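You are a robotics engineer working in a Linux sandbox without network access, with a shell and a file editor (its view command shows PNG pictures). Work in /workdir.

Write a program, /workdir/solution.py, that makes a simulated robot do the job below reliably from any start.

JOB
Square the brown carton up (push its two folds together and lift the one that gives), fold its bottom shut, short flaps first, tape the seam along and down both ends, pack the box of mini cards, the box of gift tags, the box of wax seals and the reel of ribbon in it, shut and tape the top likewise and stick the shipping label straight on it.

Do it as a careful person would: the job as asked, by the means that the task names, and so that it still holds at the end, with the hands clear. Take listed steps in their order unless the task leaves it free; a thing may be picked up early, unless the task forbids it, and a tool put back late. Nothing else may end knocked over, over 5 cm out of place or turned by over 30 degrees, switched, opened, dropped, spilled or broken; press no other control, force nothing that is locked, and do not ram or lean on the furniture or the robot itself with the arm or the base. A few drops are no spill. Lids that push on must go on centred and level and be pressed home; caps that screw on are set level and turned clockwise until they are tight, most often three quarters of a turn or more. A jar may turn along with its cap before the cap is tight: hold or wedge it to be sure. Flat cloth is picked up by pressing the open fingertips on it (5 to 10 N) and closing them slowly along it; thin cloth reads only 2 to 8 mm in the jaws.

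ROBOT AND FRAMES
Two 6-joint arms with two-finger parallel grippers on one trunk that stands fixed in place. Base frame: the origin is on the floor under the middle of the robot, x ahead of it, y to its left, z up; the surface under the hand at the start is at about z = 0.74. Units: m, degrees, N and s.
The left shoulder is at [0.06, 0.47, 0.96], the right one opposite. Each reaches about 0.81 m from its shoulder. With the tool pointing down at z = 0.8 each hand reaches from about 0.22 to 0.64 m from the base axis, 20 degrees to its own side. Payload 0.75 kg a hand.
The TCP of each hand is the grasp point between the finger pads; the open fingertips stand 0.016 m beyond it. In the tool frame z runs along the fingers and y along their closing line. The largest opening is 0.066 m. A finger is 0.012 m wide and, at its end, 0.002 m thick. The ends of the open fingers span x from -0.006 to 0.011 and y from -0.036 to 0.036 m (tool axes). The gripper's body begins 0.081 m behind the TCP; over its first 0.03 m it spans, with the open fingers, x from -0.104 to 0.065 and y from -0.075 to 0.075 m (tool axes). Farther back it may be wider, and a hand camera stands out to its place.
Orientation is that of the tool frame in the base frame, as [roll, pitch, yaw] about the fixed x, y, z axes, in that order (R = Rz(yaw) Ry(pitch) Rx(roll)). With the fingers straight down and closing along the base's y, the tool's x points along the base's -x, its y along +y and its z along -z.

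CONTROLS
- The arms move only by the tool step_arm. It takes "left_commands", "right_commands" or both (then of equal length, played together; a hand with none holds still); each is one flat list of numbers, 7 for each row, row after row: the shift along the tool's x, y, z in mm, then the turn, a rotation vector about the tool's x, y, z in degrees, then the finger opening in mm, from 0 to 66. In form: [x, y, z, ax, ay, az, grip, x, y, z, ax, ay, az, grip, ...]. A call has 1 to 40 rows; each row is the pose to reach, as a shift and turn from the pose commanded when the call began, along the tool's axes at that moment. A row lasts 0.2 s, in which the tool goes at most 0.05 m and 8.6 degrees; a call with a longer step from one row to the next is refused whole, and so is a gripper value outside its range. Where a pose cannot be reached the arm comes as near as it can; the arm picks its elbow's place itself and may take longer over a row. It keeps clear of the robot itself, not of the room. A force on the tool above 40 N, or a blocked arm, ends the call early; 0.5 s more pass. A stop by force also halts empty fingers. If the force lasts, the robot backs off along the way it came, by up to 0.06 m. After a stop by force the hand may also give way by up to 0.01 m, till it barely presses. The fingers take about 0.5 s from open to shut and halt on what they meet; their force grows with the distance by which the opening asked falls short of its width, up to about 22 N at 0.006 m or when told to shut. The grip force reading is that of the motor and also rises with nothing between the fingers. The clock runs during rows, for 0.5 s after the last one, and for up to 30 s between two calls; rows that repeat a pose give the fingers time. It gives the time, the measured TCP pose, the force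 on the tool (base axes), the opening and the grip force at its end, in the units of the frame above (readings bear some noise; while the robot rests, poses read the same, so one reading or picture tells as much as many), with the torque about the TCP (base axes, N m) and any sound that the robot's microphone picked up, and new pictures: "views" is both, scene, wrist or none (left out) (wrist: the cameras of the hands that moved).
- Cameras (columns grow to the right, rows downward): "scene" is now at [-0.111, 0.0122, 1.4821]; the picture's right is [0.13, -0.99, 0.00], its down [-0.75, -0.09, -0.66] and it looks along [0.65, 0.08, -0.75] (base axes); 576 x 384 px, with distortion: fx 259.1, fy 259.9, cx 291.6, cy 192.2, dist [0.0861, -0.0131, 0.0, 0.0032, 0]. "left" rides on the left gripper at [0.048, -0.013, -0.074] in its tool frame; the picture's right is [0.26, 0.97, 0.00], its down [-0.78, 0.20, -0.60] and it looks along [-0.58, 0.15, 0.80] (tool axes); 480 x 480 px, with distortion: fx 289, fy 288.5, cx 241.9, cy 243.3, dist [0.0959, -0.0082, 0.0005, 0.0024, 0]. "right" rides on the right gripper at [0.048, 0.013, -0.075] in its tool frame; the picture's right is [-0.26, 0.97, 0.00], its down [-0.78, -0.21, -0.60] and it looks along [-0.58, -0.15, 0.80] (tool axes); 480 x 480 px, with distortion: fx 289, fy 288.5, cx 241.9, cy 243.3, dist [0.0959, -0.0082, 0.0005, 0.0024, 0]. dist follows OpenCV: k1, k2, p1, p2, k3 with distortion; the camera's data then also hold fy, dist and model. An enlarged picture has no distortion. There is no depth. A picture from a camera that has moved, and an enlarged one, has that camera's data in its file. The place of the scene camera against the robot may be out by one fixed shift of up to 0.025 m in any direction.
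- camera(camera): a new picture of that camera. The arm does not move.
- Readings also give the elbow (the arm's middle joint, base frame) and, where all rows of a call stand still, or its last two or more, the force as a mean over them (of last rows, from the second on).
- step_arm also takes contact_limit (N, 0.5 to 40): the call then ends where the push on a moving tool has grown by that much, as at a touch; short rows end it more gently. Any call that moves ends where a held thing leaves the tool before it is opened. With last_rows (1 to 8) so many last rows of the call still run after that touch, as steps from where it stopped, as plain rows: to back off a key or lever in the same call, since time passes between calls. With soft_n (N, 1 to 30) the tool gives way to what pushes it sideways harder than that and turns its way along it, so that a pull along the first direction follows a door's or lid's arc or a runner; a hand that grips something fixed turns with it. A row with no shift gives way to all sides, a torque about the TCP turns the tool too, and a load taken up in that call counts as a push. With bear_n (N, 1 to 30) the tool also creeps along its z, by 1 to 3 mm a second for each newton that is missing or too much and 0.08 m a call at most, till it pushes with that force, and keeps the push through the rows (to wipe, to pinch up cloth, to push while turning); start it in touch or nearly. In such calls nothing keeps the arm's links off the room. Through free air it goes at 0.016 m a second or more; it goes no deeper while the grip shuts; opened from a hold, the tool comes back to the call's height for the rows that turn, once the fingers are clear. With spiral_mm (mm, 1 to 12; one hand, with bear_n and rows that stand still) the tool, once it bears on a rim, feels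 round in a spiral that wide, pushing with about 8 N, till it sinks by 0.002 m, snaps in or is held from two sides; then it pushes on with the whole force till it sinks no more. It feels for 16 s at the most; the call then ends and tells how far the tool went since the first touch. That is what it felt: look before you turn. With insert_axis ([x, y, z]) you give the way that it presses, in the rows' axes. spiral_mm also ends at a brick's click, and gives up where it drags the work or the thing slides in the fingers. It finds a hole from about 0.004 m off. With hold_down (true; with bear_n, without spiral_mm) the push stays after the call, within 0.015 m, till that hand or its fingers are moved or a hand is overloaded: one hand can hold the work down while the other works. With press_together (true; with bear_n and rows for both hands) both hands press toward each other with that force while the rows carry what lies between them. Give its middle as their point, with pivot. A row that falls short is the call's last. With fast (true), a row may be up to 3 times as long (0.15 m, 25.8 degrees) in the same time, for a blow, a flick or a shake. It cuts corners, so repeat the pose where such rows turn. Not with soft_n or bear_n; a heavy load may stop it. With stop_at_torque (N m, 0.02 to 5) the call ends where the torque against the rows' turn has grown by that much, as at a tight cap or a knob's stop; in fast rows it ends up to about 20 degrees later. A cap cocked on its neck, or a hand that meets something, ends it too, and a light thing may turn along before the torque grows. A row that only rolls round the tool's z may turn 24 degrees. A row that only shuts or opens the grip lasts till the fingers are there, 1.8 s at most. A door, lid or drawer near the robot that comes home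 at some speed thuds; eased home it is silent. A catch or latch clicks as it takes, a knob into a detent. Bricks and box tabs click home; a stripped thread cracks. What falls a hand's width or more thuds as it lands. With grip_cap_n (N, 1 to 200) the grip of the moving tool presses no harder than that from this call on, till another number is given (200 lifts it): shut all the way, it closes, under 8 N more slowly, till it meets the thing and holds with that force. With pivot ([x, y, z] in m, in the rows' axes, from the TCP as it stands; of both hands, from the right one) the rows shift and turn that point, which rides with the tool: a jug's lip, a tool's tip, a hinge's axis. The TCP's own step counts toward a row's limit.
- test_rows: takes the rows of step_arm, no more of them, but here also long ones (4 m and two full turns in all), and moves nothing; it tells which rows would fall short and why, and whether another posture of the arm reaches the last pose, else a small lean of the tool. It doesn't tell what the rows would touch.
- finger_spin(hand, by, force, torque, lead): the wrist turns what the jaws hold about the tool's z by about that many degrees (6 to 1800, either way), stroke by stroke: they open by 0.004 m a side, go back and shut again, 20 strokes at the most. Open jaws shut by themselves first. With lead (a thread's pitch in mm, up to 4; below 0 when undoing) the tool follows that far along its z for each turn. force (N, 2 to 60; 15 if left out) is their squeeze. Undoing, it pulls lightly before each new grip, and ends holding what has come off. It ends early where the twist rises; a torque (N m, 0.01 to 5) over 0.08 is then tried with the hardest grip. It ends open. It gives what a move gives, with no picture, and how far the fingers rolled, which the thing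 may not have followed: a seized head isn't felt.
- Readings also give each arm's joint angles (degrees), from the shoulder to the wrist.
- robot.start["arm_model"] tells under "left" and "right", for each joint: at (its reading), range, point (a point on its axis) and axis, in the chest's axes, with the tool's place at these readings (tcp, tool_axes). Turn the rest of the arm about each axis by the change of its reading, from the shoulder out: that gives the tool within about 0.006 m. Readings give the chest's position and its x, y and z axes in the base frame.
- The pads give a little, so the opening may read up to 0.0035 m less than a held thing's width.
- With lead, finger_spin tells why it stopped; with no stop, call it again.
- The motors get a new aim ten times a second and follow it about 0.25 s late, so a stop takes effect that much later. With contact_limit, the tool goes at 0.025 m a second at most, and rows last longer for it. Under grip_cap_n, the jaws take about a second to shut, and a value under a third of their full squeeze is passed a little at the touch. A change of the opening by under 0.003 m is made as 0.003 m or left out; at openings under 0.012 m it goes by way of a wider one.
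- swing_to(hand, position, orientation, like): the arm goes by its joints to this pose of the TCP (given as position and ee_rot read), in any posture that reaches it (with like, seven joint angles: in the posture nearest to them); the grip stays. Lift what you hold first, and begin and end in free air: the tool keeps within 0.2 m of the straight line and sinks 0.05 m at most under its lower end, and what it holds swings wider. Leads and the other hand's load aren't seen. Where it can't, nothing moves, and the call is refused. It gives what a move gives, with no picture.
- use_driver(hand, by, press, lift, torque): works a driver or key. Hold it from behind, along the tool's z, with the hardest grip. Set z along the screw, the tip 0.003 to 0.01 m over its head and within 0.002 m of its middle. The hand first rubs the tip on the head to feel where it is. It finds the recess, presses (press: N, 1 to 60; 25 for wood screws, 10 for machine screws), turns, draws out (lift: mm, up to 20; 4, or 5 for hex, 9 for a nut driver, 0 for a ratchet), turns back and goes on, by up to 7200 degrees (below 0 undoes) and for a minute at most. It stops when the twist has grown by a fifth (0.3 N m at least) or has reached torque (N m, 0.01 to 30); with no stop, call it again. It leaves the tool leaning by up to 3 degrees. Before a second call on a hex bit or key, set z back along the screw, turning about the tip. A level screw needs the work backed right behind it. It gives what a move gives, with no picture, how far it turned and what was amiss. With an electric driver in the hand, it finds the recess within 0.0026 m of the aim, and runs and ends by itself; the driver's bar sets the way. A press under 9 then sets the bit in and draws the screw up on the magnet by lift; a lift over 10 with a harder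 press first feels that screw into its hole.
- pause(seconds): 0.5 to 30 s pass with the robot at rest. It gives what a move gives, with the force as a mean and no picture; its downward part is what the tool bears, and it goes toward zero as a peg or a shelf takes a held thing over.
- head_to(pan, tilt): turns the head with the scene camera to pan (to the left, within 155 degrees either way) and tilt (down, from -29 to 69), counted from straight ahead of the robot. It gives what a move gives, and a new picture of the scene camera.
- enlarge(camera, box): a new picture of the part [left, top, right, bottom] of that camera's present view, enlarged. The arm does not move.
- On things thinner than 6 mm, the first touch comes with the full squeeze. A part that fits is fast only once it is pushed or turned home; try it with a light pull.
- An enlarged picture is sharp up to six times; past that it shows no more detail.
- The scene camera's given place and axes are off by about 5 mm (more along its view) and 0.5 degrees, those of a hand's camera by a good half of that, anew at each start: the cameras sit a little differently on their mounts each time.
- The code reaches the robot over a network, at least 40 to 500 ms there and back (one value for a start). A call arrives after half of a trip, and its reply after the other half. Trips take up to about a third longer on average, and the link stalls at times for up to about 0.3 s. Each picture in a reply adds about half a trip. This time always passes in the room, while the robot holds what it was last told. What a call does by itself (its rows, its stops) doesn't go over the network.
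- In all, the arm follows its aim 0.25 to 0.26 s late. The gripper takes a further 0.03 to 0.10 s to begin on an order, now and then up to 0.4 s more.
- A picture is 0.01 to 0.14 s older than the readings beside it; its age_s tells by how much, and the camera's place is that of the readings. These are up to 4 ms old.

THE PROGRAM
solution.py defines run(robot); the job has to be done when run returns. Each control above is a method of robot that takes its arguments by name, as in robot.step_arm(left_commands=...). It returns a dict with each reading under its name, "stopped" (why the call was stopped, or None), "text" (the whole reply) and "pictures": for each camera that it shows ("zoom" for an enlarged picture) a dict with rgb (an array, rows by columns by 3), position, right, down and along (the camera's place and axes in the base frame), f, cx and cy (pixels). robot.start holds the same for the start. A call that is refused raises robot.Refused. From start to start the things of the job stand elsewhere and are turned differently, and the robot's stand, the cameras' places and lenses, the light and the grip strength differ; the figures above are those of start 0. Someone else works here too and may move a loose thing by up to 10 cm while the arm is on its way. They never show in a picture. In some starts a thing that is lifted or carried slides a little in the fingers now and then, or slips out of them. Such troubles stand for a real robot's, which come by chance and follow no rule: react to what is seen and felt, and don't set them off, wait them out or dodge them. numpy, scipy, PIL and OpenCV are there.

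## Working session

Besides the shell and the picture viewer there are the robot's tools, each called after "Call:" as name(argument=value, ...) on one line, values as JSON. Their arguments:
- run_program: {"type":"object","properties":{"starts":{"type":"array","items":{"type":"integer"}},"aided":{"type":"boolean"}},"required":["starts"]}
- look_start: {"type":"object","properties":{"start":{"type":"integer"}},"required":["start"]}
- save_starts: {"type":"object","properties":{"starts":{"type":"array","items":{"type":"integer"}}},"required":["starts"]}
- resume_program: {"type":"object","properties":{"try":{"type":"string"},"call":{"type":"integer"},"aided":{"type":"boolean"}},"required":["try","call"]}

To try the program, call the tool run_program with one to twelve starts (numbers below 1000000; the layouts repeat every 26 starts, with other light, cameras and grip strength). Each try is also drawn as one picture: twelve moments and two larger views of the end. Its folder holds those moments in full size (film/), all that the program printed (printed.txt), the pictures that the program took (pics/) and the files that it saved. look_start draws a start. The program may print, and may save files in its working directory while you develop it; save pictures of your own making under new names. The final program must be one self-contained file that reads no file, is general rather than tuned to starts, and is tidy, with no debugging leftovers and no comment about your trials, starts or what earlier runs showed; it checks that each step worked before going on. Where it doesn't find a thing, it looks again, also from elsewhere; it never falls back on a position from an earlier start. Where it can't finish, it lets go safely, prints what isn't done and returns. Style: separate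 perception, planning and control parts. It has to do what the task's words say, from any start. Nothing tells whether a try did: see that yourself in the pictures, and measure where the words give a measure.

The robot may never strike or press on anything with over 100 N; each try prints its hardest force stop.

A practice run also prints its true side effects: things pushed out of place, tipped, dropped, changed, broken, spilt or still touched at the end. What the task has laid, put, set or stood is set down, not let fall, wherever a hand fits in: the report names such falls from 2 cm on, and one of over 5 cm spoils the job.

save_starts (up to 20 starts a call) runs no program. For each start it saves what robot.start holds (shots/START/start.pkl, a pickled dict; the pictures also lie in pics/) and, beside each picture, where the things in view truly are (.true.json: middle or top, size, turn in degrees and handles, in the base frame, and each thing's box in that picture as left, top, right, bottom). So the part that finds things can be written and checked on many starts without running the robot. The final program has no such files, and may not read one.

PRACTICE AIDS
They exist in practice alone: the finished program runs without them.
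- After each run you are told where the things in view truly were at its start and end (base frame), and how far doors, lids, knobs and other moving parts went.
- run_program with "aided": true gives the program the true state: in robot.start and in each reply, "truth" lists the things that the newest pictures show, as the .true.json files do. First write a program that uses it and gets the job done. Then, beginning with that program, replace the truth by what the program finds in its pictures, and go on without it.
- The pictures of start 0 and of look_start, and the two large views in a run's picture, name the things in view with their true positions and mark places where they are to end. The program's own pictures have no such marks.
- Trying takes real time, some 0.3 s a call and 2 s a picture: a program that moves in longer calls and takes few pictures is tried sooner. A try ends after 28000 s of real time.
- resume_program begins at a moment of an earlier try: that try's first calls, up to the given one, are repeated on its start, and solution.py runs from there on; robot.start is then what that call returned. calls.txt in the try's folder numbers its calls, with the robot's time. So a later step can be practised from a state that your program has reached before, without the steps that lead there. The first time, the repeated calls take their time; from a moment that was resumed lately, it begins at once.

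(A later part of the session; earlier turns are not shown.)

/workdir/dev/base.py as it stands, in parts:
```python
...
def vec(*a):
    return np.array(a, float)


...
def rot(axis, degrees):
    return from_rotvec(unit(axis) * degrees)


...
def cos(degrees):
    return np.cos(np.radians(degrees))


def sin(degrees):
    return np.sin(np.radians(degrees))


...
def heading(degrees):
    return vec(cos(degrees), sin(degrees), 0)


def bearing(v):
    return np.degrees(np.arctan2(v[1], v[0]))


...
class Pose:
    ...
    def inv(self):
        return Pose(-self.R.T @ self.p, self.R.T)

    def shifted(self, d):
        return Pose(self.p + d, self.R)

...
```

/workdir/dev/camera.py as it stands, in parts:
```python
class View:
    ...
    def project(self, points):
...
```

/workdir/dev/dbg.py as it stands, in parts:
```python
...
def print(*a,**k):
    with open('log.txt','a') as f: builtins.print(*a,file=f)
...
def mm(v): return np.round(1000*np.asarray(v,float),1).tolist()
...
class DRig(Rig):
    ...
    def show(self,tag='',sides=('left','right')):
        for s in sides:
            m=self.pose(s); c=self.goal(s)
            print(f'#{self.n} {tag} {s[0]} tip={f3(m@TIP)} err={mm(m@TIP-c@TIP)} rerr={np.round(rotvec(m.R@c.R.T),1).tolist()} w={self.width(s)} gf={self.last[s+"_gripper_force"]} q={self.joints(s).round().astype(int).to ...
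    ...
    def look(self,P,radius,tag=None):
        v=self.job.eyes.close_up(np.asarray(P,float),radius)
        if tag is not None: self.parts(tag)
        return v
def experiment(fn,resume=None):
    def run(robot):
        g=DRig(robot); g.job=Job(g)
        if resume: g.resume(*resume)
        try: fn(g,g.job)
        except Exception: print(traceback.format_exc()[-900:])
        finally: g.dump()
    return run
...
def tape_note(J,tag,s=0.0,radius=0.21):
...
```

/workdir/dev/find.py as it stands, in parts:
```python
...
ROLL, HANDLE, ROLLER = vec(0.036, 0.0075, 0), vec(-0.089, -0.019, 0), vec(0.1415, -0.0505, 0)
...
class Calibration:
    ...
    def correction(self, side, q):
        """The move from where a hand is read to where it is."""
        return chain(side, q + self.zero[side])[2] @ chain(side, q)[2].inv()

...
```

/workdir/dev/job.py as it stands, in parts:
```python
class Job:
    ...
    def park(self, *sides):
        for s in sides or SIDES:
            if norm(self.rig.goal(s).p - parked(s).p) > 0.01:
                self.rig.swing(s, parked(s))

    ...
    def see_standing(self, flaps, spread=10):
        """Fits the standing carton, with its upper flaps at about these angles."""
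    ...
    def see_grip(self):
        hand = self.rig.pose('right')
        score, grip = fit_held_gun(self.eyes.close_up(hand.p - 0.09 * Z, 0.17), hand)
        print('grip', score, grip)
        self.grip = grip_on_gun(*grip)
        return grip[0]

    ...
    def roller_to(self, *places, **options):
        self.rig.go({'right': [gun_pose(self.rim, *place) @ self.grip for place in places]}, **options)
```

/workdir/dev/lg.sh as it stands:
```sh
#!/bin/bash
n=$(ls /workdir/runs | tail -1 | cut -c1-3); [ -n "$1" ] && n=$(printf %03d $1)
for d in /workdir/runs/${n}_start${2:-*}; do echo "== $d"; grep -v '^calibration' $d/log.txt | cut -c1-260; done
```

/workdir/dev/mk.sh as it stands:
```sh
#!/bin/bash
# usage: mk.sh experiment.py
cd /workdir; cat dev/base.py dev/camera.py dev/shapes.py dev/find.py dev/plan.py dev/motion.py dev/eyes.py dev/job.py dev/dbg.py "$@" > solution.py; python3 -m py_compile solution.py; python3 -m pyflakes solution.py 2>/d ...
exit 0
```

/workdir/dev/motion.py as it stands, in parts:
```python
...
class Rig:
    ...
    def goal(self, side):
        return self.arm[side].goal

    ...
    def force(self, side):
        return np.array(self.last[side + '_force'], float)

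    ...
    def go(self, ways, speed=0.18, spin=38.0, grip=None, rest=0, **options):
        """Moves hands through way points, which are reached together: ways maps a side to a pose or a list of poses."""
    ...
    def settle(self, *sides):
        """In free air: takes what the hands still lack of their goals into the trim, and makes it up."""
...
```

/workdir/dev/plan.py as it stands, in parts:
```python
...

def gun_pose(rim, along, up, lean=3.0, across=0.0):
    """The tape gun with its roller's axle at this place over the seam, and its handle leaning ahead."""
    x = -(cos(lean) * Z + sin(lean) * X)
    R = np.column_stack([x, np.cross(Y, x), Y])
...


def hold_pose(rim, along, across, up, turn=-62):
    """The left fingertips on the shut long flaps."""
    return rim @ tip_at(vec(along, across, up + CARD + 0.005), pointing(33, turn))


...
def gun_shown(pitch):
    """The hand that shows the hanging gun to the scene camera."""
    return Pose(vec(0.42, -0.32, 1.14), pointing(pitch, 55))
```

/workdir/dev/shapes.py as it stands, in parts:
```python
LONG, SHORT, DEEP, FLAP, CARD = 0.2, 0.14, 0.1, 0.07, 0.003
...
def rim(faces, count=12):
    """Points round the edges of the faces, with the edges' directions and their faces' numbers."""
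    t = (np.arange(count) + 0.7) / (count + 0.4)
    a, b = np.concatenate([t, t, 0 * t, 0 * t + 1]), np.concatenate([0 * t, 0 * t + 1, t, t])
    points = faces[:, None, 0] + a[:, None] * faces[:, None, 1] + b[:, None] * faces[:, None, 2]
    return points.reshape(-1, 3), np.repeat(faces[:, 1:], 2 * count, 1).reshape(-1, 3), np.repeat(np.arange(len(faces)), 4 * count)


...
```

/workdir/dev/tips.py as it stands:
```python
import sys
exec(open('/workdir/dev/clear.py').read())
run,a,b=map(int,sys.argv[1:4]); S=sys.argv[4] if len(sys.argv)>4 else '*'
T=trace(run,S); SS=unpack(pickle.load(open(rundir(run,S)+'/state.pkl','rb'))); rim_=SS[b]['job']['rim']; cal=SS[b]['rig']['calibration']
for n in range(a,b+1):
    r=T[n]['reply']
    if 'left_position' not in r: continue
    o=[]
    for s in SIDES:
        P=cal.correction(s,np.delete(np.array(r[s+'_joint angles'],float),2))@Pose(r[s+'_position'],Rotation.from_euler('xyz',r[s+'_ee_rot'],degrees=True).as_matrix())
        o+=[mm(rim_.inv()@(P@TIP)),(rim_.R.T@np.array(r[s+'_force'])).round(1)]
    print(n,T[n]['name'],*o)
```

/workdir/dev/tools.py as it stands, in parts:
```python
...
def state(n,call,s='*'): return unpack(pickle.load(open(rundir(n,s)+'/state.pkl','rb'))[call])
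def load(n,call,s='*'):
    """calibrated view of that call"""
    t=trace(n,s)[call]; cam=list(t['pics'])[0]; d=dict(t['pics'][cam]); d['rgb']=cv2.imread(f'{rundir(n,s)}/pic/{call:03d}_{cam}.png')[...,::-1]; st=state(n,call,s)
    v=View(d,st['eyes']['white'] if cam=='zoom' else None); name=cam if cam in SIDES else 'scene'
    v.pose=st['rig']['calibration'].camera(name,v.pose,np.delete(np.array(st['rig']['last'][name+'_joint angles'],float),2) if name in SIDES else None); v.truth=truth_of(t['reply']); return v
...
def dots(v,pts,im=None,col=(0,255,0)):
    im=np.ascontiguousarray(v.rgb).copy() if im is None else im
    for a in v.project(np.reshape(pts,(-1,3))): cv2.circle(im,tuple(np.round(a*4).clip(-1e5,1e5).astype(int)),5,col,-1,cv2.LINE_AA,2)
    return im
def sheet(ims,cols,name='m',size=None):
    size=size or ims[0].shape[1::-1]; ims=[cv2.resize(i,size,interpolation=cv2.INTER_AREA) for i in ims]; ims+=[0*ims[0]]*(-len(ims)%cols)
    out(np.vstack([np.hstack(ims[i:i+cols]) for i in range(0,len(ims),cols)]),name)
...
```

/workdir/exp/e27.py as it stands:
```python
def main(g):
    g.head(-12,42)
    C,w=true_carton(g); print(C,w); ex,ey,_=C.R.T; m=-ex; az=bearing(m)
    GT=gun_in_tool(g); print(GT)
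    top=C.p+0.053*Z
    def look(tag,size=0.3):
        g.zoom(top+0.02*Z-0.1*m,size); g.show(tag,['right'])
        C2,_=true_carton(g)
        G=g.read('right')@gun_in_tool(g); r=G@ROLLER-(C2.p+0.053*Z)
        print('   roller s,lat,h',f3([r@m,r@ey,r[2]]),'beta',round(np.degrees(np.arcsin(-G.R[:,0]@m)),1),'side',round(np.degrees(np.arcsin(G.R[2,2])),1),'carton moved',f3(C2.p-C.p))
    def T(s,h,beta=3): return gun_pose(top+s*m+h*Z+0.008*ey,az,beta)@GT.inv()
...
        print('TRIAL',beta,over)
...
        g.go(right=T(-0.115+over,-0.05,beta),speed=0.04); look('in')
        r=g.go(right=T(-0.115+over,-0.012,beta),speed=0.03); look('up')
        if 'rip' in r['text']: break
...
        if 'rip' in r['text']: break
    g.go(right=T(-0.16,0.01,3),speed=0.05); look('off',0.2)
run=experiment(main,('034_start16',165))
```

View /workdir/out/m.png

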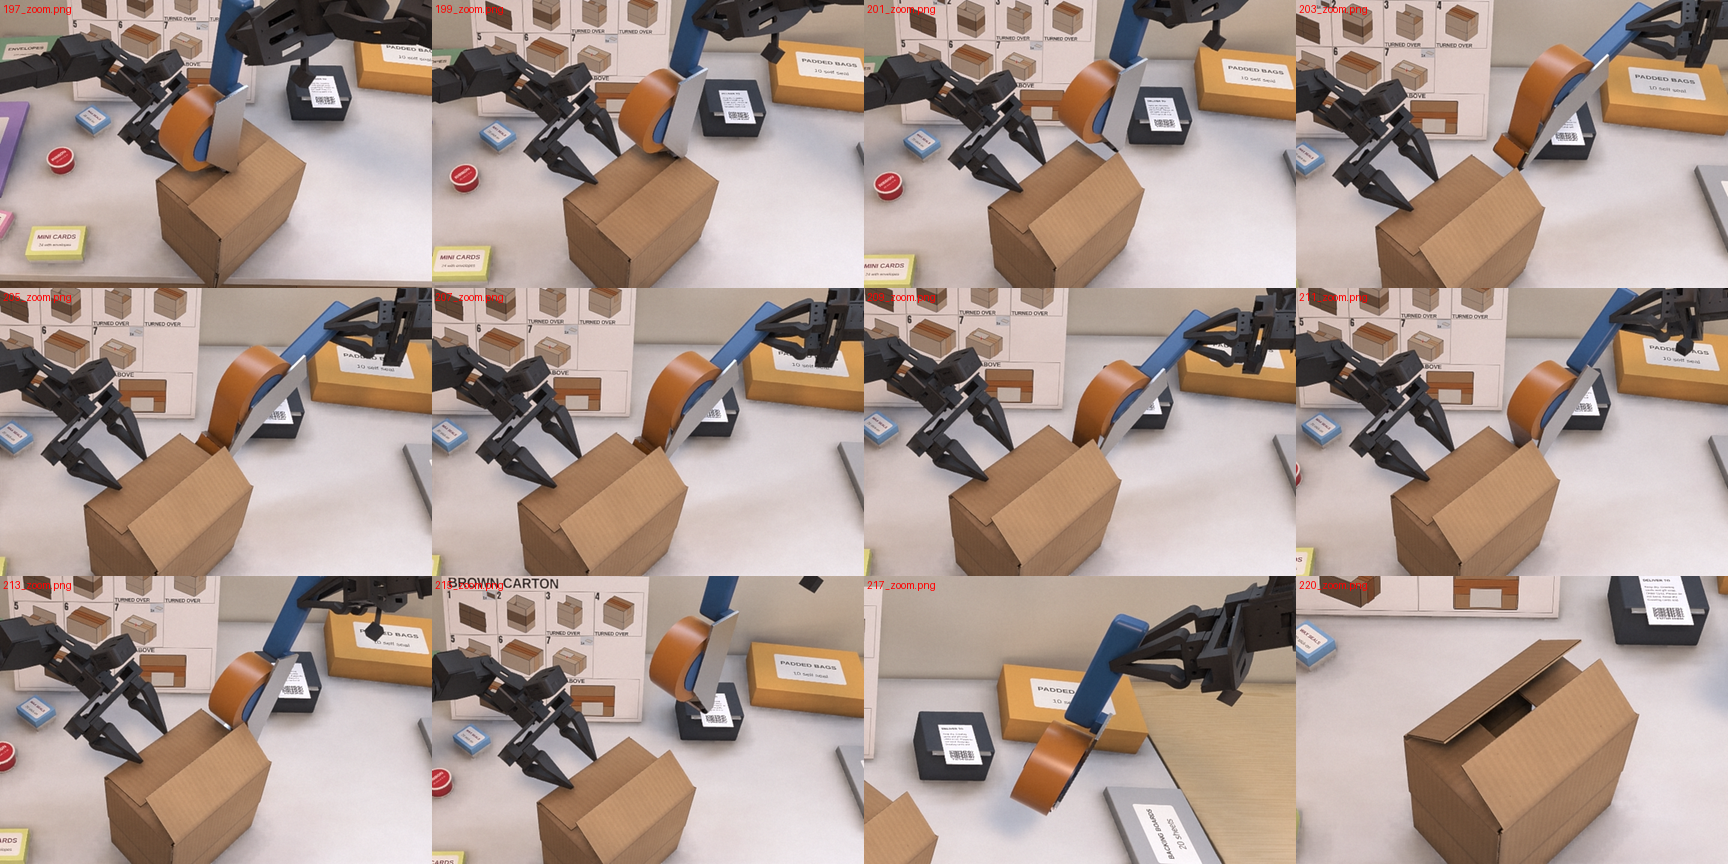

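```bash
cd /workdir && for r in 34 35 39 40 41; do echo == $r; grep -E "roller|heard|rip|snap|sound" runs/0${r}_*/log.txt | cut -c1-170 | head -14; done; grep -v "^#.*tip=" runs/036_*/log.txt | head -5 | cut -c1-200
```

```text
== 34
   roller s,lat,h [-0.1467, -0.013, -0.0385] beta 2.6 side -2.1 []
   roller s,lat,h [-0.1124, -0.0152, -0.0341] beta 2.2 side -2.8 []
   roller s,lat,h [-0.1136, -0.016, -0.0347] beta 4.2 side -2.8 []
   roller s,lat,h [-0.1143, -0.0152, -0.036] beta 6.2 side -2.8 []
   roller s,lat,h [-0.1129, -0.016, -0.0068] beta 6.0 side -2.9 []
  #174 step_arm stopped=None ['heard: rip']
   roller s,lat,h [-0.0759, -0.0144, 0.0118] beta 3.6 side -3.1 []
  #176 step_arm stopped=None ['heard: rip']
   roller s,lat,h [-0.0537, -0.0132, 0.004] beta 7.8 side -2.1 []
== 35
   roller s,lat,h [-0.0763, -0.0154, 0.0118] beta 3.6 side -3.1 []
  #180 step_arm stopped=None ['heard: rip, rip']
   roller s,lat,h [-0.0238, -0.0073, 0.0106] beta 3.7 side -1.8 []
  #182 step_arm stopped=None ['heard: rip, rip']
   roller s,lat,h [0.0373, -0.0054, 0.0107] beta 3.5 side -1.2 []
  #184 step_arm stopped=None ['heard: rip']
   roller s,lat,h [0.0429, 0.0008, 0.0113] beta 2.6 side -0.3 []
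  #189 step_arm stopped=None ['heard: rip, rip']
   roller s,lat,h [0.0947, 0.0011, 0.0109] beta 3.2 side -0.1 []
  #191 step_arm stopped=None ['heard: snap']
   roller s,lat,h [0.12, 0.0062, -0.0184] beta 13.6 side 0.8 []
  #193 step_arm stopped=None ['heard: rip, snap']
   roller s,lat,h [0.118, 0.0045, -0.0201] beta 17.1 side -1.1 []
   roller s,lat,h [0.123, 0.0067, -0.0135] beta 2.5 side 0.4 []
== 39
   roller s,lat,h [-0.1119, 0.011, -0.0564] beta 8.5 side 0.7 carton moved [0.0, 0.0, 0.0]
  #171 step_arm stopped=None ['heard: rip']
   roller s,lat,h [-0.1109, 0.0101, -0.0194] beta 8.5 side 0.6 carton moved [0.0, 0.0, 0.0]
   roller s,lat,h [-0.1649, 0.0126, 0.0018] beta 4.8 side 1.2 carton moved [0.0, 0.0, 0.0]
== 40
  #174 step_arm stopped=None ['heard: rip, rip']
   roller s,lat,h [-0.1122, 0.0008, -0.0015] beta 11.0 side 0.8 carton moved [-0.001, 0.0001, 0.0]
   roller s,lat,h [-0.1259, 0.0146, -0.0035] beta 3.7 side 0.2 carton moved [-0.0033, 0.0576, 0.0]
   roller s,lat,h [-0.1156, 0.0304, -0.0256] beta 24.9 side -0.2 carton moved [-0.0371, 0.1792, 0.0]
  #183 step_arm stopped=None ['heard: snap']
   roller s,lat,h [-0.1286, 0.0321, -0.0447] beta 27.9 side -0.3 carton moved [-0.0409, 0.1916, 0.0]
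   roller s,lat,h [-0.1324, 0.0249, -0.0718] beta 27.5 side -0.3 carton moved [-0.0431, 0.2042, 0.0]
   roller s,lat,h [-0.1232, 0.0251, -0.0712] beta 19.3 side 0.8 carton moved [-0.0443, 0.2101, 0.0]
   roller s,lat,h [-0.1212, 0.0265, -0.0696] beta 11.4 side 1.2 carton moved [-0.0443, 0.2101, 0.0]
   roller s,lat,h [-0.1213, 0.0276, -0.0677] beta 4.1 side 1.5 carton moved [-0.0443, 0.2101, 0.0]
   roller s,lat,h [-0.1133, 0.0329, 0.0274] beta 3.9 side -0.4 carton moved [-0.0487, 0.2498, 0.0]
== 41
   roller s,lat,h [-0.1007, -0.0064, 0.0272] beta 4.2 side -1.0 carton moved [0.0, 0.0, 0.0]
  #174 step_arm stopped=None ['heard: rip']
  #175 step_arm stopped=None ['heard: rip']
   roller s,lat,h [-0.0663, -0.0066, 0.0111] beta 4.4 side -1.5 carton moved [0.0, 0.0, 0.0]
   roller s,lat,h [-0.0619, 0.0013, 0.0108] beta 3.4 side -0.6 carton moved [0.004, 0.002, 0.0]
  #182 step_arm stopped=None ['heard: rip, rip, rip, rip']
   roller s,lat,h [0.0693, 0.0015, 0.0096] beta 28.6 side 0.3 carton moved [0.001, 0.001, 0.0]
  #184 step_arm stopped=None ['heard: rip']
   roller s,lat,h [0.0542, -0.0005, 0.0094] beta 36.7 side -0.8 carton moved [0.001, 0.001, 0.0]
  #186 step_arm stopped=None ['heard: rip']
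   roller s,lat,h [0.0032, 0.0221, 0.0095] beta 49.2 side 6.1 carton moved [-0.004, -0.001, 0.0]
   roller s,lat,h [0.0003, 0.0245, 0.0074] beta 40.8 side 10.6 carton moved [-0.022, -0.006, -0.0014]
   roller s,lat,h [-0.0038, 0.0691, 0.0084] beta 33.1 side 21.8 carton moved [-0.022, -0.006, -0.0007]
   roller s,lat,h [-0.0039, 0.0843, 0.0082] beta 25.4 side 26.1 carton moved [-0.0231, -0.007, -0.0001]
Traceback (most recent call last):
  File "solution.py", line 346, in run
    try: fn(g)
         ~~^^^
  File "solution.py", line 399, in main
```

```bash
cd /workdir && cat exp/e27.py | cut -c1-200 | tail -14; python3 dev/mm.py 2 1.3 64 220 203
```

```text
        C2,_=true_carton(g)
        G=g.read('right')@gun_in_tool(g); r=G@ROLLER-(C2.p+0.053*Z)
        print('   roller s,lat,h',f3([r@m,r@ey,r[2]]),'beta',round(np.degrees(np.arcsin(-G.R[:,0]@m)),1),'side',round(np.degrees(np.arcsin(G.R[2,2])),1),'carton moved',f3(C2.p-C.p))
    def T(s,h,beta=3): return gun_pose(top+s*m+h*Z+0.008*ey,az,beta)@GT.inv()
    for beta,over in ((3,0.032),(-5,0.032),(-5,0.055)):
        print('TRIAL',beta,over)
        g.go(right=T(-0.13,-0.05,beta),speed=0.1,spin=25); g.settle('right')
        g.go(right=T(-0.115+over,-0.05,beta),speed=0.04); look('in')
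        r=g.go(right=T(-0.115+over,-0.012,beta),speed=0.03); look('up')
        if 'rip' in r['text']: break
        r=g.go(right=T(-0.13,-0.015,beta),speed=0.05); look('back')
        if 'rip' in r['text']: break
    g.go(right=T(-0.16,0.01,3),speed=0.05); look('off',0.2)
run=experiment(main,('034_start16',165))
/workdir/runs/064_start16 2 (1496, 499)
```

View /workdir/out/m.png

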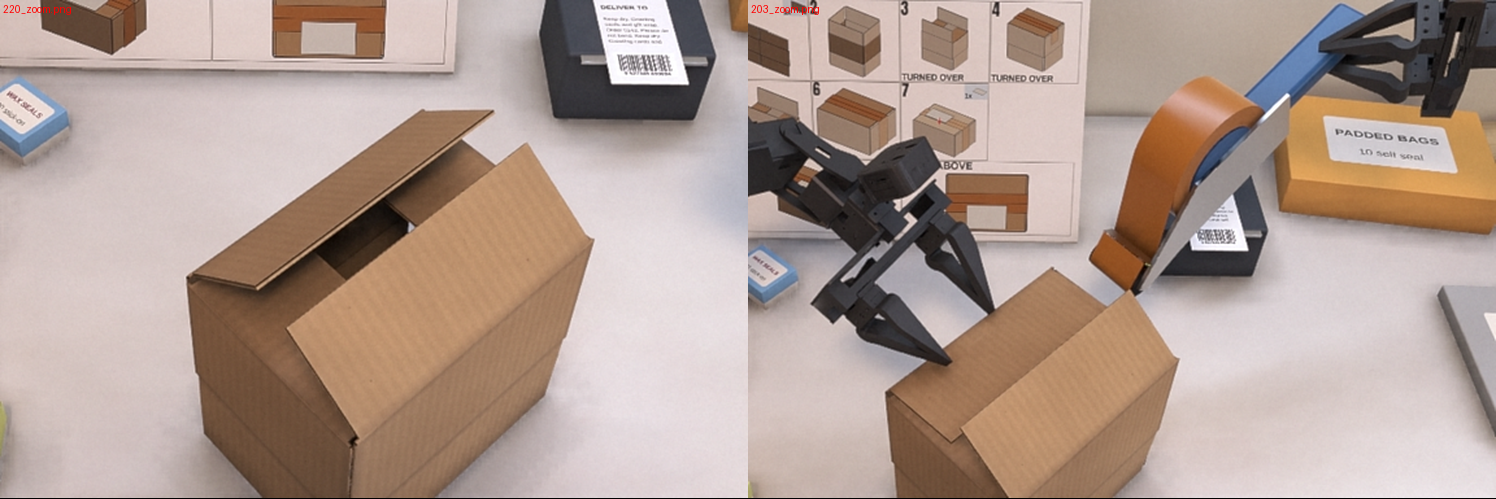

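```bash
cd /workdir && cat > /tmp/t.py <<'E'
exec(open('/workdir/dev/clear.py').read())
ims=[]
for run,n in ((63,182),(63,184),(63,186),(63,189),(64,197),(64,199),(64,207)):
    v=load(run,n); st=state(run,n); r=st['rig']['last']; cal=st['rig']['calibration']; s='right'
    P=cal.correction(s,np.delete(np.array(r[s+'_joint angles'],float),2))@Pose(r[s+'_position'],Rotation.from_euler('xyz',r[s+'_ee_rot'],degrees=True).as_matrix())
    G=P@st['job']['grip'].inv(); t=v.truth
    print(n,'gun z az',round(bearing(G.R[:,2]),1),'true gun yaw',t['blue tape gun']['yaw'],t['blue tape gun'].get('tilt'),'carton',t['brown carton']['yaw'],[ (k[13:],round(bearing(x['axis']),1)) for k,x in t.items() if 'bottom flap' in k])
    c=v.project(G@ROLLER).astype(int); im=dots(v,G@np.array([ROLLER+0.012*heading(a)+z*Z for a in range(0,360,30) for z in(-0.025,0.025)]))
    ims.append(cv2.resize(np.pad(v.rgb,((60,60),(60,60),(0,0)))[c[1]:c[1]+120,c[0]:c[0]+120],(400,400),interpolation=cv2.INTER_CUBIC))
v=load(63,160); c=v.project(state(63,170)['job']['gun_home']@ROLLER).astype(int); ims.append(cv2.resize(np.pad(v.rgb,((60,60),(60,60),(0,0)))[c[1]:c[1]+120,c[0]:c[0]+120],(400,400),interpolation=cv2.INTER_CUBIC))
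sheet(ims,4)
E
python3 /tmp/t.py
```

```text
182 gun z az 43.0 true gun yaw 134.0 90 carton -47.0 [('right bottom flap', np.float64(-140.3)), ('back bottom flap', np.float64(-47.0)), ('front bottom flap', np.float64(133.0)), ('left bottom flap', np.float64(39.7))]
184 gun z az 42.6 true gun yaw 135.0 90 carton -47.0 [('right bottom flap', np.float64(-139.5)), ('back bottom flap', np.float64(-46.6)), ('front bottom flap', np.float64(133.4)), ('left bottom flap', np.float64(40.5))]
186 gun z az 43.3 true gun yaw 127.0 89 carton -44.0 [('right bottom flap', np.float64(-137.0)), ('back bottom flap', np.float64(-44.2)), ('front bottom flap', np.float64(135.8)), ('left bottom flap', np.float64(43.0))]
189 gun z az 43.3 true gun yaw 121.0 89 carton -44.0 [('right bottom flap', np.float64(-137.0)), ('back bottom flap', np.float64(-44.2)), ('front bottom flap', np.float64(135.8)), ('left bottom flap', np.float64(43.0))]
197 gun z az 43.5 true gun yaw 94.0 87 carton -44.0 [('back bottom flap', np.float64(-44.2)), ('left bottom flap', np.float64(43.0)), ('right bottom flap', np.float64(-137.0)), ('front bottom flap', np.float64(135.8))]
199 gun z az 43.7 true gun yaw 89.0 86 carton -44.0 [('back bottom flap', np.float64(-44.2)), ('left bottom flap', np.float64(43.0)), ('right bottom flap', np.float64(-137.0)), ('front bottom flap', np.float64(135.8))]
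207 gun z az 43.5 true gun yaw 129.0 87 carton -46.0 [('back bottom flap', np.float64(-45.8)), ('left bottom flap', np.float64(41.3)), ('right bottom flap', np.float64(-138.7)), ('front bottom flap', np.float64(134.2))]
```

View /workdir/out/m.png

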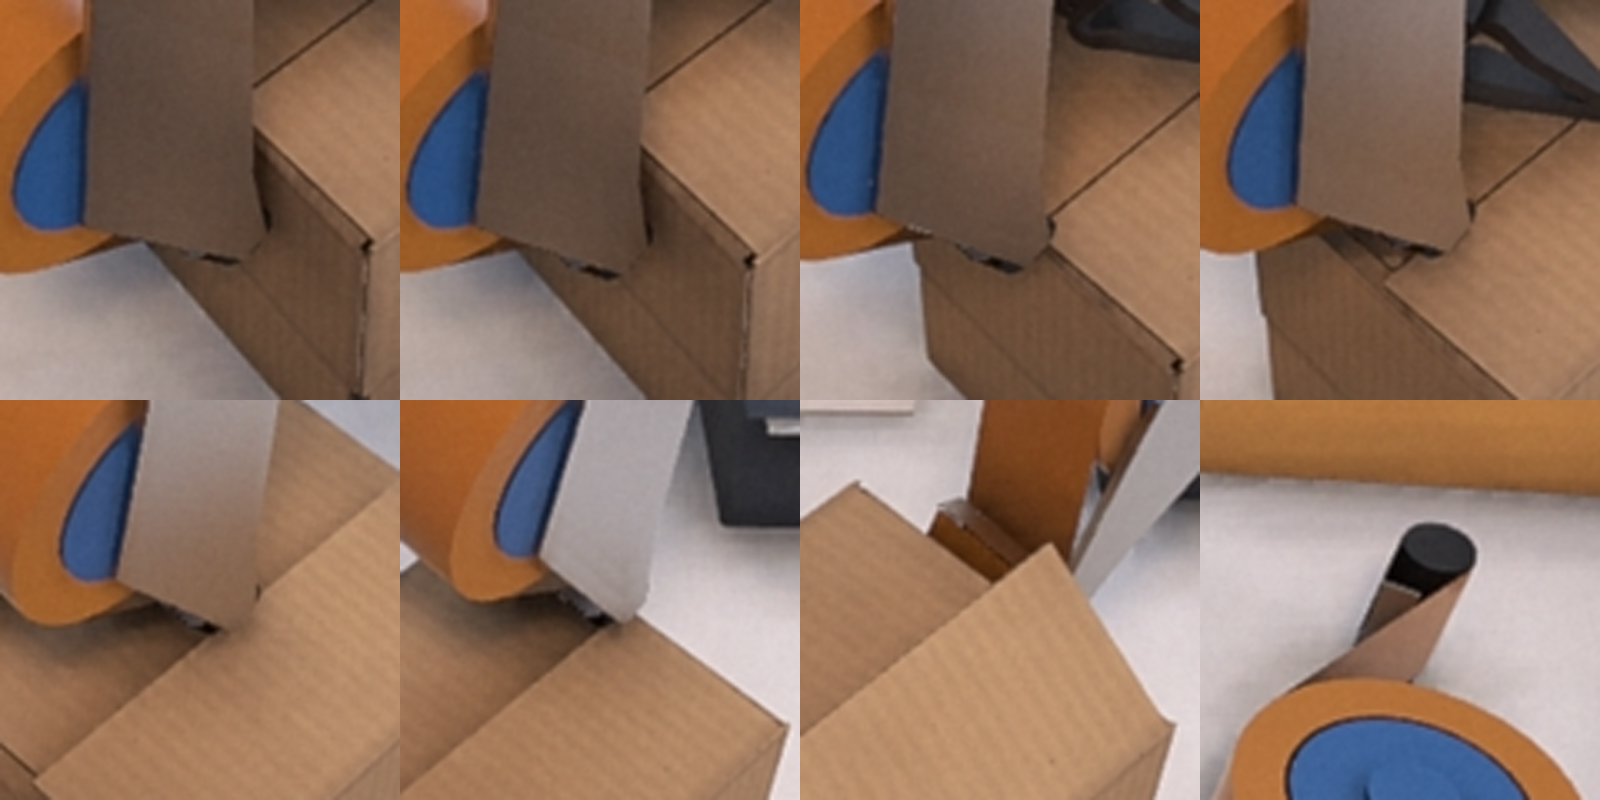

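```bash
cd /workdir && python3 - <<'E'
p='dev/plan.py'; s=open(p).read()
a=s.index('def gun_pose'); b=s.index('def hold_pose')
s=s[:a]+'''def gun_pose(rim, along, up, lean=3.0, across=0.0, turn=0.0, cant=0.0):
    """The tape gun with its roller's axle at this place over the seam, and its handle leaning ahead."""
    x = -(cos(lean) * Z + sin(lean) * X)
    R = rot(Z, turn) @ rot(X, cant) @ np.column_stack([x, np.cross(Y, x), Y])
    return rim @ Pose(vec(along, across, up + CARD) - R @ ROLLER, R)


'''+s[b:]
open(p,'w').write(s)
E
cat > exp/a9.py <<'E'
def main(g,J):
    for turn,over in ((-6,0.022),(-6,0.035),(-10,0.035),(3,0.035)):
        print('TRIAL',turn,over)
        J.roller_to((-0.135,-0.05,3,0,turn,-1)); g.settle('right')
        J.roller_to((-0.118+over,-0.05,3,0,turn,-1),speed=0.04)
        J.roller_to((-0.118+over,-0.02,3,0,turn,-1),speed=0.04); ok='rip' in g.heard; tape_note(J,'up')
        if ok: break
run=experiment(main,('063_start16',180))
E
dev/mk.sh exp/a9.py
```

```text
(no output)
```

Call:
resume_program(try="063_start16", call=180, aided=true)

```text
start 16: the program ran to its end; ended at 287 s after 9 calls; force stops 0; side effects: order back bottom is still touched; order front bottom is still touched; order gun is still touched; picture: runs/065_start16/film.png
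truly, at the start (base frame, m): brown carton middle [0.44, 0.0, 0.741], turned -90.0 degrees; box of mini cards middle [0.299, 0.243, 0.757], turned -88.0 degrees; brown carton inside top [0.395, 0.0, 0.813], turned -90.0 degrees; box of gift tags middle [0.345, 0.384, 0.754], turned -103.0 degrees; box of wax seals middle [0.606, 0.231, 0.755], turned -131.0 degrees; reel of ribbon middle [0.492, 0.278, 0.754], turned -41.0 degrees; shipping label middle [0.648, -0.27, 0.815], turned -90.0 degrees; brown carton back bottom flap middle [0.355, -0.14, 0.75], turned to 0.0 degrees (shut 90.0, open 0.0); brown carton front bottom flap middle [0.355, 0.0, 0.741], turned to 0.0 degrees (shut 90.0, open 0.0); brown carton back wall middle [0.44, -0.14, 0.75], turned to 178.0 degrees (shut 90.0, open 0.0); brown carton left bottom flap middle [0.358, 0.03, 0.747], turned to 0.0 degrees (shut 90.0, open 0.0); brown carton left wall middle [0.44, 0.03, 0.747], turned to 2.0 degrees (shut 90.0, open 0.0); brown carton back top flap middle [0.525, -0.14, 0.75], turned to 0.0 degrees (shut 90.0, open 0.0); brown carton front top flap middle [0.525, 0.0, 0.741], turned to 0.0 degrees (shut 90.0, open 0.0); brown carton left top flap middle [0.522, 0.03, 0.747], turned to 0.0 degrees (shut 90.0, open 0.0); blue tape gun middle [0.474, -0.416, 0.769], turned 10.0 degrees
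truly, at the end (base frame, m): brown carton middle [0.298, -0.097, 0.86], turned -48.0 degrees; box of mini cards middle [0.299, 0.243, 0.757], turned -88.0 degrees; brown carton inside top [0.351, -0.049, 0.905], turned -48.0 degrees; box of gift tags middle [0.345, 0.384, 0.754], turned -103.0 degrees; box of wax seals middle [0.606, 0.231, 0.755], turned -131.0 degrees; reel of ribbon middle [0.492, 0.278, 0.754], turned -41.0 degrees; brown carton right bottom flap middle [0.399, -0.099, 0.906], turned to 91.9 degrees (shut 90.0, open 0.0); brown carton back bottom flap middle [0.382, -0.03, 0.91], turned to 90.3 degrees (shut 90.0, open 0.0); brown carton front bottom flap middle [0.325, -0.073, 0.91], turned to 90.3 degrees (shut 90.0, open 0.0); brown carton right wall middle [0.422, -0.127, 0.86], turned to 87.2 degrees (shut 90.0, open 0.0); brown carton left bottom flap middle [0.308, -0.004, 0.907], turned to 90.0 degrees (shut 90.0, open 0.0); blue tape gun middle [0.265, 0.06, 1.04], turned 139.0 degrees; brown carton left wall middle [0.285, 0.024, 0.86], turned to 87.2 degrees (shut 90.0, open 0.0); brown carton front top flap middle [0.299, -0.096, 0.775], turned to 2.5 degrees (shut 90.0, open 0.0); brown carton left top flap middle [0.285, 0.024, 0.778], turned to -0.0 degrees (shut 90.0, open 0.0); label feeder middle [0.681, -0.27, 0.777], turned -90.0 degrees
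truly, parts that move: brown carton back bottom flap turns from 90 (shut) to 0 (open) degrees: 0 at the start, -0.5 to 90.3 on the way, 90.3 at the end; brown carton front bottom flap turns from 90 (shut) to 0 (open) degrees: 0 at the start, 0 to 90.3 on the way, 90.3 at the end; brown carton back wall turns from 90 (shut) to 0 (open) degrees: 178 at the start, 91.7 to 178 on the way, 92.8 at the end; brown carton left bottom flap turns from 90 (shut) to 0 (open) degrees: 0 at the start, 0 to 90 on the way, 90 at the end; brown carton left wall turns from 90 (shut) to 0 (open) degrees: 2 at the start, 2 to 88.3 on the way, 87.2 at the end; brown carton back top flap turns from 90 (shut) to 0 (open) degrees: 0 at the start, -0.4 to 0.6 on the way, 0.5 at the end; brown carton front top flap turns from 90 (shut) to 0 (open) degrees: 0 at the start, 0 to 4 on the way, 2.5 at the end; brown carton left top flap turns from 90 (shut) to 0 (open) degrees: 0 at the start, 0 to 0 on the way, -0 at the end
```

```bash
cd /workdir && dev/lg.sh
```

```text
== /workdir/runs/065_start16
TRIAL -6 0.022
#185 up kin roller [-116.0, -1.1, -22.0] w 0.0217 F [2.0, -7.0, -13.0] carton [349.6, -47.8] -47.0 bb=90.3 bt=0.5 fb=90.3 TRUE roller [-111.7, 1.6, -21.1] beta 5.8 side -2.0 
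TRIAL -6 0.035
  #187 step_arm stopped=None ['heard: rip']
#189 up kin roller [-103.7, -1.3, -20.7] w 0.022 F [0.0, -6.0, -14.0] carton [353.2, -51.6] -47.8 bb=90.3 fb=90.3 TRUE roller [-109.6, 1.2, -20.0] beta 7.1 side -2.0 heard: rip
wall 24 s, sim 286.6 calls 189
```

```bash
cd /workdir && python3 dev/tips.py 63 179 188 | cut -c1-60; python3 dev/tips.py 65 183 188 | cut -c1-60
```

```text
179 step_arm [45.8, -4.9, 5.5] [ 0.5 -1.3  9.1] [-158.5, 4.4
181 step_arm [45.8, -4.9, 5.5] [-1.1  0.1  9.1] [-125.1, -0.
183 step_arm [45.8, -4.9, 5.5] [-0.4 -0.6  8. ] [-111.4, -1.
185 step_arm [45.9, -5.0, 5.5] [-0.4  0.2  9. ] [-107.1, 1.6
187 step_arm [45.9, -5.0, 5.5] [0.2 0.5 8.5] [-116.3, 4.3, 2
188 step_arm [45.9, -5.0, 5.4] [-0.2 -0.2  8.3] [-89.1, 2.8,
183 step_arm [45.9, -4.8, 5.5] [-0.2  0.7  8.2] [-123.0, 7.5
184 step_arm [45.9, -4.8, 5.5] [ 0.1 -0.5  8.7] [-122.6, 8.4
186 step_arm [45.9, -4.9, 5.5] [ 0.4 -1.1  9.9] [-152.2, 9.8
187 step_arm [45.9, -4.9, 5.5] [ 0.3 -0.3  8.5] [-109.3, 8.1
188 step_arm [45.9, -4.9, 5.5] [ 0.1 -0.4  9. ] [-109.7, 8.7
```

```bash
cd /workdir
cat > exp/a9.py <<'E'
def main(g,J):
    g.go({'left':g.goal('left').shifted(-0.013*Z)},speed=0.05); g.show('press',['left']); print(g.force('left'))
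    J.see_standing((90,92,90,92),3); rim=J.rim; skew=90-J.corner; N=(3,0,skew-3.5,0); T=(3,0,0,-2.5); F=(0,skew+3.5,0)
    J.roller_to((0,0.04,3,-0.11),(-0.15,0.04,3,-0.06),(-0.145,0.02),(-0.14,-0.05,*N))
    g.settle('right')
    J.roller_to((-0.078,-0.05,*N),speed=0.04)
    J.roller_to((-0.078,-0.012,*N),speed=0.04); tape_note(J,'up')
    J.roller_to((-0.098,0.012,*T),(-0.098,0.025,*T),speed=0.04,rest=1)
    J.roller_to((-0.088,0.022,*T),(-0.088,0.0,*T),(-0.07,0.0,*T),speed=0.04); tape_note(J,'top')
    g.go({'left':[hold_pose(rim,0.045,-0.002,0.02),hold_pose(rim,0.03,0.055,0.02,-72),hold_pose(rim,0.0,0.055,0.02,-75)]},speed=0.1); g.settle('left')
    g.go({'left':hold_pose(rim,0.0,0.055,-0.028,-75)},speed=0.05); g.show('hold2',['left']); tape_note(J,'hold2')
    J.roller_to((0.095,0.002,*T),speed=0.05); tape_note(J,'end')
    J.roller_to((0.11,0.01,*T),(0.122,0.01,*T),speed=0.03); tape_note(J,'past')
    J.roller_to((0.124,0.014,35,*F),(0.124,0.018,67,*F),spin=20); tape_note(J,'leaned')
    J.roller_to((0.118,0.006,67,*F),(0.098,0.008,67,*F),speed=0.03); tape_note(J,'wall')
    J.roller_to((0.092,-0.025,67,*F),speed=0.03); tape_note(J,'down')
    J.roller_to((0.105,-0.035,48,*F),speed=0.03,spin=15); tape_note(J,'tilt45')
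    J.roller_to((0.12,-0.055,28,*F),speed=0.03,spin=15); tape_note(J,'tilt25')
    J.roller_to((0.17,-0.06,20),(0.19,0.05,3),speed=0.06); print(g.heard)
    g.go({'right':gun_shown(33)}); J.see_grip()
    g.go({'left':hold_pose(rim,-0.01,0.08,0.06,-75)}); J.park('left'); g.look(rim.p,0.15,'done')
run=experiment(main,('063_start16',175))
E
dev/mk.sh exp/a9.py
```

```text
(no output)
```

Call:
resume_program(try="063_start16", call=175, aided=true)

```text
start 16: the program ran to its end; ended at 325 s after 37 calls; force stops 0; side effects: order gun is still touched; picture: runs/066_start16/film.png
truly, at the start (base frame, m): brown carton middle [0.44, 0.0, 0.741], turned -90.0 degrees; box of mini cards middle [0.299, 0.243, 0.757], turned -88.0 degrees; brown carton inside top [0.395, 0.0, 0.813], turned -90.0 degrees; box of gift tags middle [0.345, 0.384, 0.754], turned -103.0 degrees; box of wax seals middle [0.606, 0.231, 0.755], turned -131.0 degrees; reel of ribbon middle [0.492, 0.278, 0.754], turned -41.0 degrees; shipping label middle [0.648, -0.27, 0.815], turned -90.0 degrees; brown carton back bottom flap middle [0.355, -0.14, 0.75], turned to 0.0 degrees (shut 90.0, open 0.0); brown carton front bottom flap middle [0.355, 0.0, 0.741], turned to 0.0 degrees (shut 90.0, open 0.0); brown carton back wall middle [0.44, -0.14, 0.75], turned to 178.0 degrees (shut 90.0, open 0.0); brown carton left bottom flap middle [0.358, 0.03, 0.747], turned to 0.0 degrees (shut 90.0, open 0.0); brown carton left wall middle [0.44, 0.03, 0.747], turned to 2.0 degrees (shut 90.0, open 0.0); brown carton back top flap middle [0.525, -0.14, 0.75], turned to 0.0 degrees (shut 90.0, open 0.0); brown carton front top flap middle [0.525, 0.0, 0.741], turned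 to 0.0 degrees (shut 90.0, open 0.0); brown carton left top flap middle [0.522, 0.03, 0.747], turned to 0.0 degrees (shut 90.0, open 0.0); blue tape gun middle [0.474, -0.416, 0.769], turned 10.0 degrees
truly, at the end (base frame, m): brown carton middle [0.301, -0.087, 0.86], turned -47.0 degrees; box of mini cards middle [0.299, 0.243, 0.757], turned -88.0 degrees; box of gift tags middle [0.345, 0.384, 0.754], turned -103.0 degrees; box of wax seals middle [0.606, 0.231, 0.755], turned -131.0 degrees; reel of ribbon middle [0.492, 0.278, 0.754], turned -41.0 degrees; shipping label middle [0.648, -0.27, 0.815], turned -90.0 degrees; blue tape gun middle [0.407, -0.311, 1.036], turned 75.0 degrees; brown carton right bottom flap middle [0.402, -0.089, 0.906], turned to 91.9 degrees (shut 90.0, open 0.0); brown carton front bottom flap middle [0.322, -0.068, 0.932], turned to 53.2 degrees (shut 90.0, open 0.0); brown carton back bottom flap middle [0.39, -0.014, 0.931], turned to 53.3 degrees (shut 90.0, open 0.0); brown carton left bottom flap middle [0.31, 0.006, 0.906], turned to 90.5 degrees (shut 90.0, open 0.0); brown carton back wall middle [0.411, 0.005, 0.86], turned to 92.8 degrees (shut 90.0, open 0.0)
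truly, parts that move: brown carton back bottom flap turns from 90 (shut) to 0 (open) degrees: 0 at the start, -0.5 to 90.4 on the way, 53.3 at the end; brown carton front bottom flap turns from 90 (shut) to 0 (open) degrees: 0 at the start, 0 to 90.4 on the way, 53.2 at the end; brown carton back wall turns from 90 (shut) to 0 (open) degrees: 178 at the start, 91.7 to 178 on the way, 92.8 at the end; brown carton left bottom flap turns from 90 (shut) to 0 (open) degrees: 0 at the start, 0 to 90.5 on the way, 90.5 at the end; brown carton left wall turns from 90 (shut) to 0 (open) degrees: 2 at the start, 2 to 88.3 on the way, 87.2 at the end; brown carton back top flap turns from 90 (shut) to 0 (open) degrees: 0 at the start, -0.4 to 18.2 on the way, 7.6 at the end; brown carton front top flap turns from 90 (shut) to 0 (open) degrees: 0 at the start, 0 to 4 on the way, 3.1 at the end; brown carton left top flap turns from 90 (shut) to 0 (open) degrees: 0 at the start, 0 to 0 on the way, 0 at the end
```

```bash
cd /workdir && dev/lg.sh | grep -v "stopped=None"; python3 dev/mm.py 4 0.75 - L12
```

```text
== /workdir/runs/066_start16
#176 press l tip=[0.3866, -0.0794, 0.9162] err=[-3.2, -3.2, 26.7] rerr=[-2.4, 0.4, 0.2] w=0.0659 gf=0.0 q=[45, 44, 66, 66, 57, -96]
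[ 4.  -3.7 14.4]
#177 standing [0.3575, -0.0412] [-46.5, 92.0, 90.3, 92.0, 89.8, 92.0] 0.64 TRUE 0.3496 -0.0478 -47.0 87.2 bb=90.2 fb=90.4 lb=90.0 rb=91.9
#184 up kin roller [-103.5, 2.5, -0.6] w 0.0222 F [3.0, -11.0, -11.0] carton [349.6, -47.8] -47.0 bb=90.3 bt=0.5 fb=90.3 TRUE roller [-109.5, 5.6, -0.3] beta 9.3 side -0.0 heard: rip
#187 top kin roller [-75.4, 4.4, 11.5] w 0.0217 F [-11.0, 17.0, 7.0] carton [349.6, -47.8] -47.0 bb=90.4 bt=0.7 fb=90.3 TRUE roller [-65.7, 2.2, 11.9] beta 2.9 side -3.0 heard: snap, rip
#191 hold2 l tip=[0.3981, -0.0087, 0.9166] err=[0.7, -5.3, 26.1] rerr=[-2.1, 0.7, 1.3] w=0.0659 gf=0.1 q=[37, 44, 66, 63, 74, -105]
#192 hold2 kin roller [-73.8, 4.1, 11.8] w 0.0217 F [-7.0, 12.0, 2.0] carton [349.6, -47.8] -47.0 bb=90.4 bt=0.6 fb=89.1 TRUE roller [-65.0, 6.8, 11.6] beta 2.9 side -2.0 
#194 end kin roller [90.2, 2.6, 14.3] w 0.0217 F [-2.0, 17.0, 5.0] carton [349.6, -47.8] -47.0 bb=90.4 bt=0.7 fb=89.0 TRUE roller [100.7, 0.4, 11.9] beta 2.9 side -3.0 heard: snap
#196 past kin roller [117.9, 3.4, 26.0] w 0.0217 F [-2.0, -12.0, -14.0] carton [349.6, -47.8] -47.0 bb=90.4 bt=0.7 fb=53.3 TRUE roller [127.5, 5.1, 22.6] beta 2.9 side -2.0 heard: rip
#198 leaned kin roller [126.3, -1.3, 27.1] w 0.0217 F [-13.0, -12.0, -6.0] carton [349.6, -47.8] -47.0 bb=90.4 bt=0.7 fb=53.3 TRUE roller [131.3, -0.9, 15.2] beta 64.5 side 1.0 
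#200 wall kin roller [98.9, -5.8, 18.0] w 0.0217 F [15.0, 14.0, -6.0] carton [349.6, -47.8] -47.0 bb=90.4 bt=0.7 fb=53.3 TRUE roller [104.6, -4.9, 6.2] beta 65.5 side 1.0 
#202 down kin roller [91.2, 0.5, 13.1] w 0.0217 F [5.0, 2.0, 6.0] carton [351.6, -45.8] -47.0 bb=90.4 bt=2.4 fb=53.3 TRUE roller [93.4, -3.5, 5.8] beta 70.0 side 1.0 
#204 tilt45 kin roller [103.4, 7.0, 8.4] w 0.0218 F [15.0, 9.0, 5.0] carton [353.6, -43.8] -47.0 bb=90.4 bt=4.7 fb=53.6 TRUE roller [102.9, -1.8, 6.4] beta 52.5 side 2.0 
#206 tilt25 kin roller [124.9, 0.4, -42.8] w 0.0217 F [10.0, 14.0, -2.0] carton [366.6, -31.8] -47.0 bb=90.4 bt=18.2 fb=65.3 TRUE roller [137.2, -13.5, -50.7] beta 26.0 side 2.0 

grip 0.5643252469845255 [55.9863 -0.1165 -0.0076]
#212 done carton [0.301, -0.087, 0.86] -47.0 90 Bb=53.3 bw=92.8 fb=53.2 lb=90.5 rb=91.9
wall 131 s, sim 324.3 calls 212
/workdir/runs/066_start16 12 (1728, 864)
```

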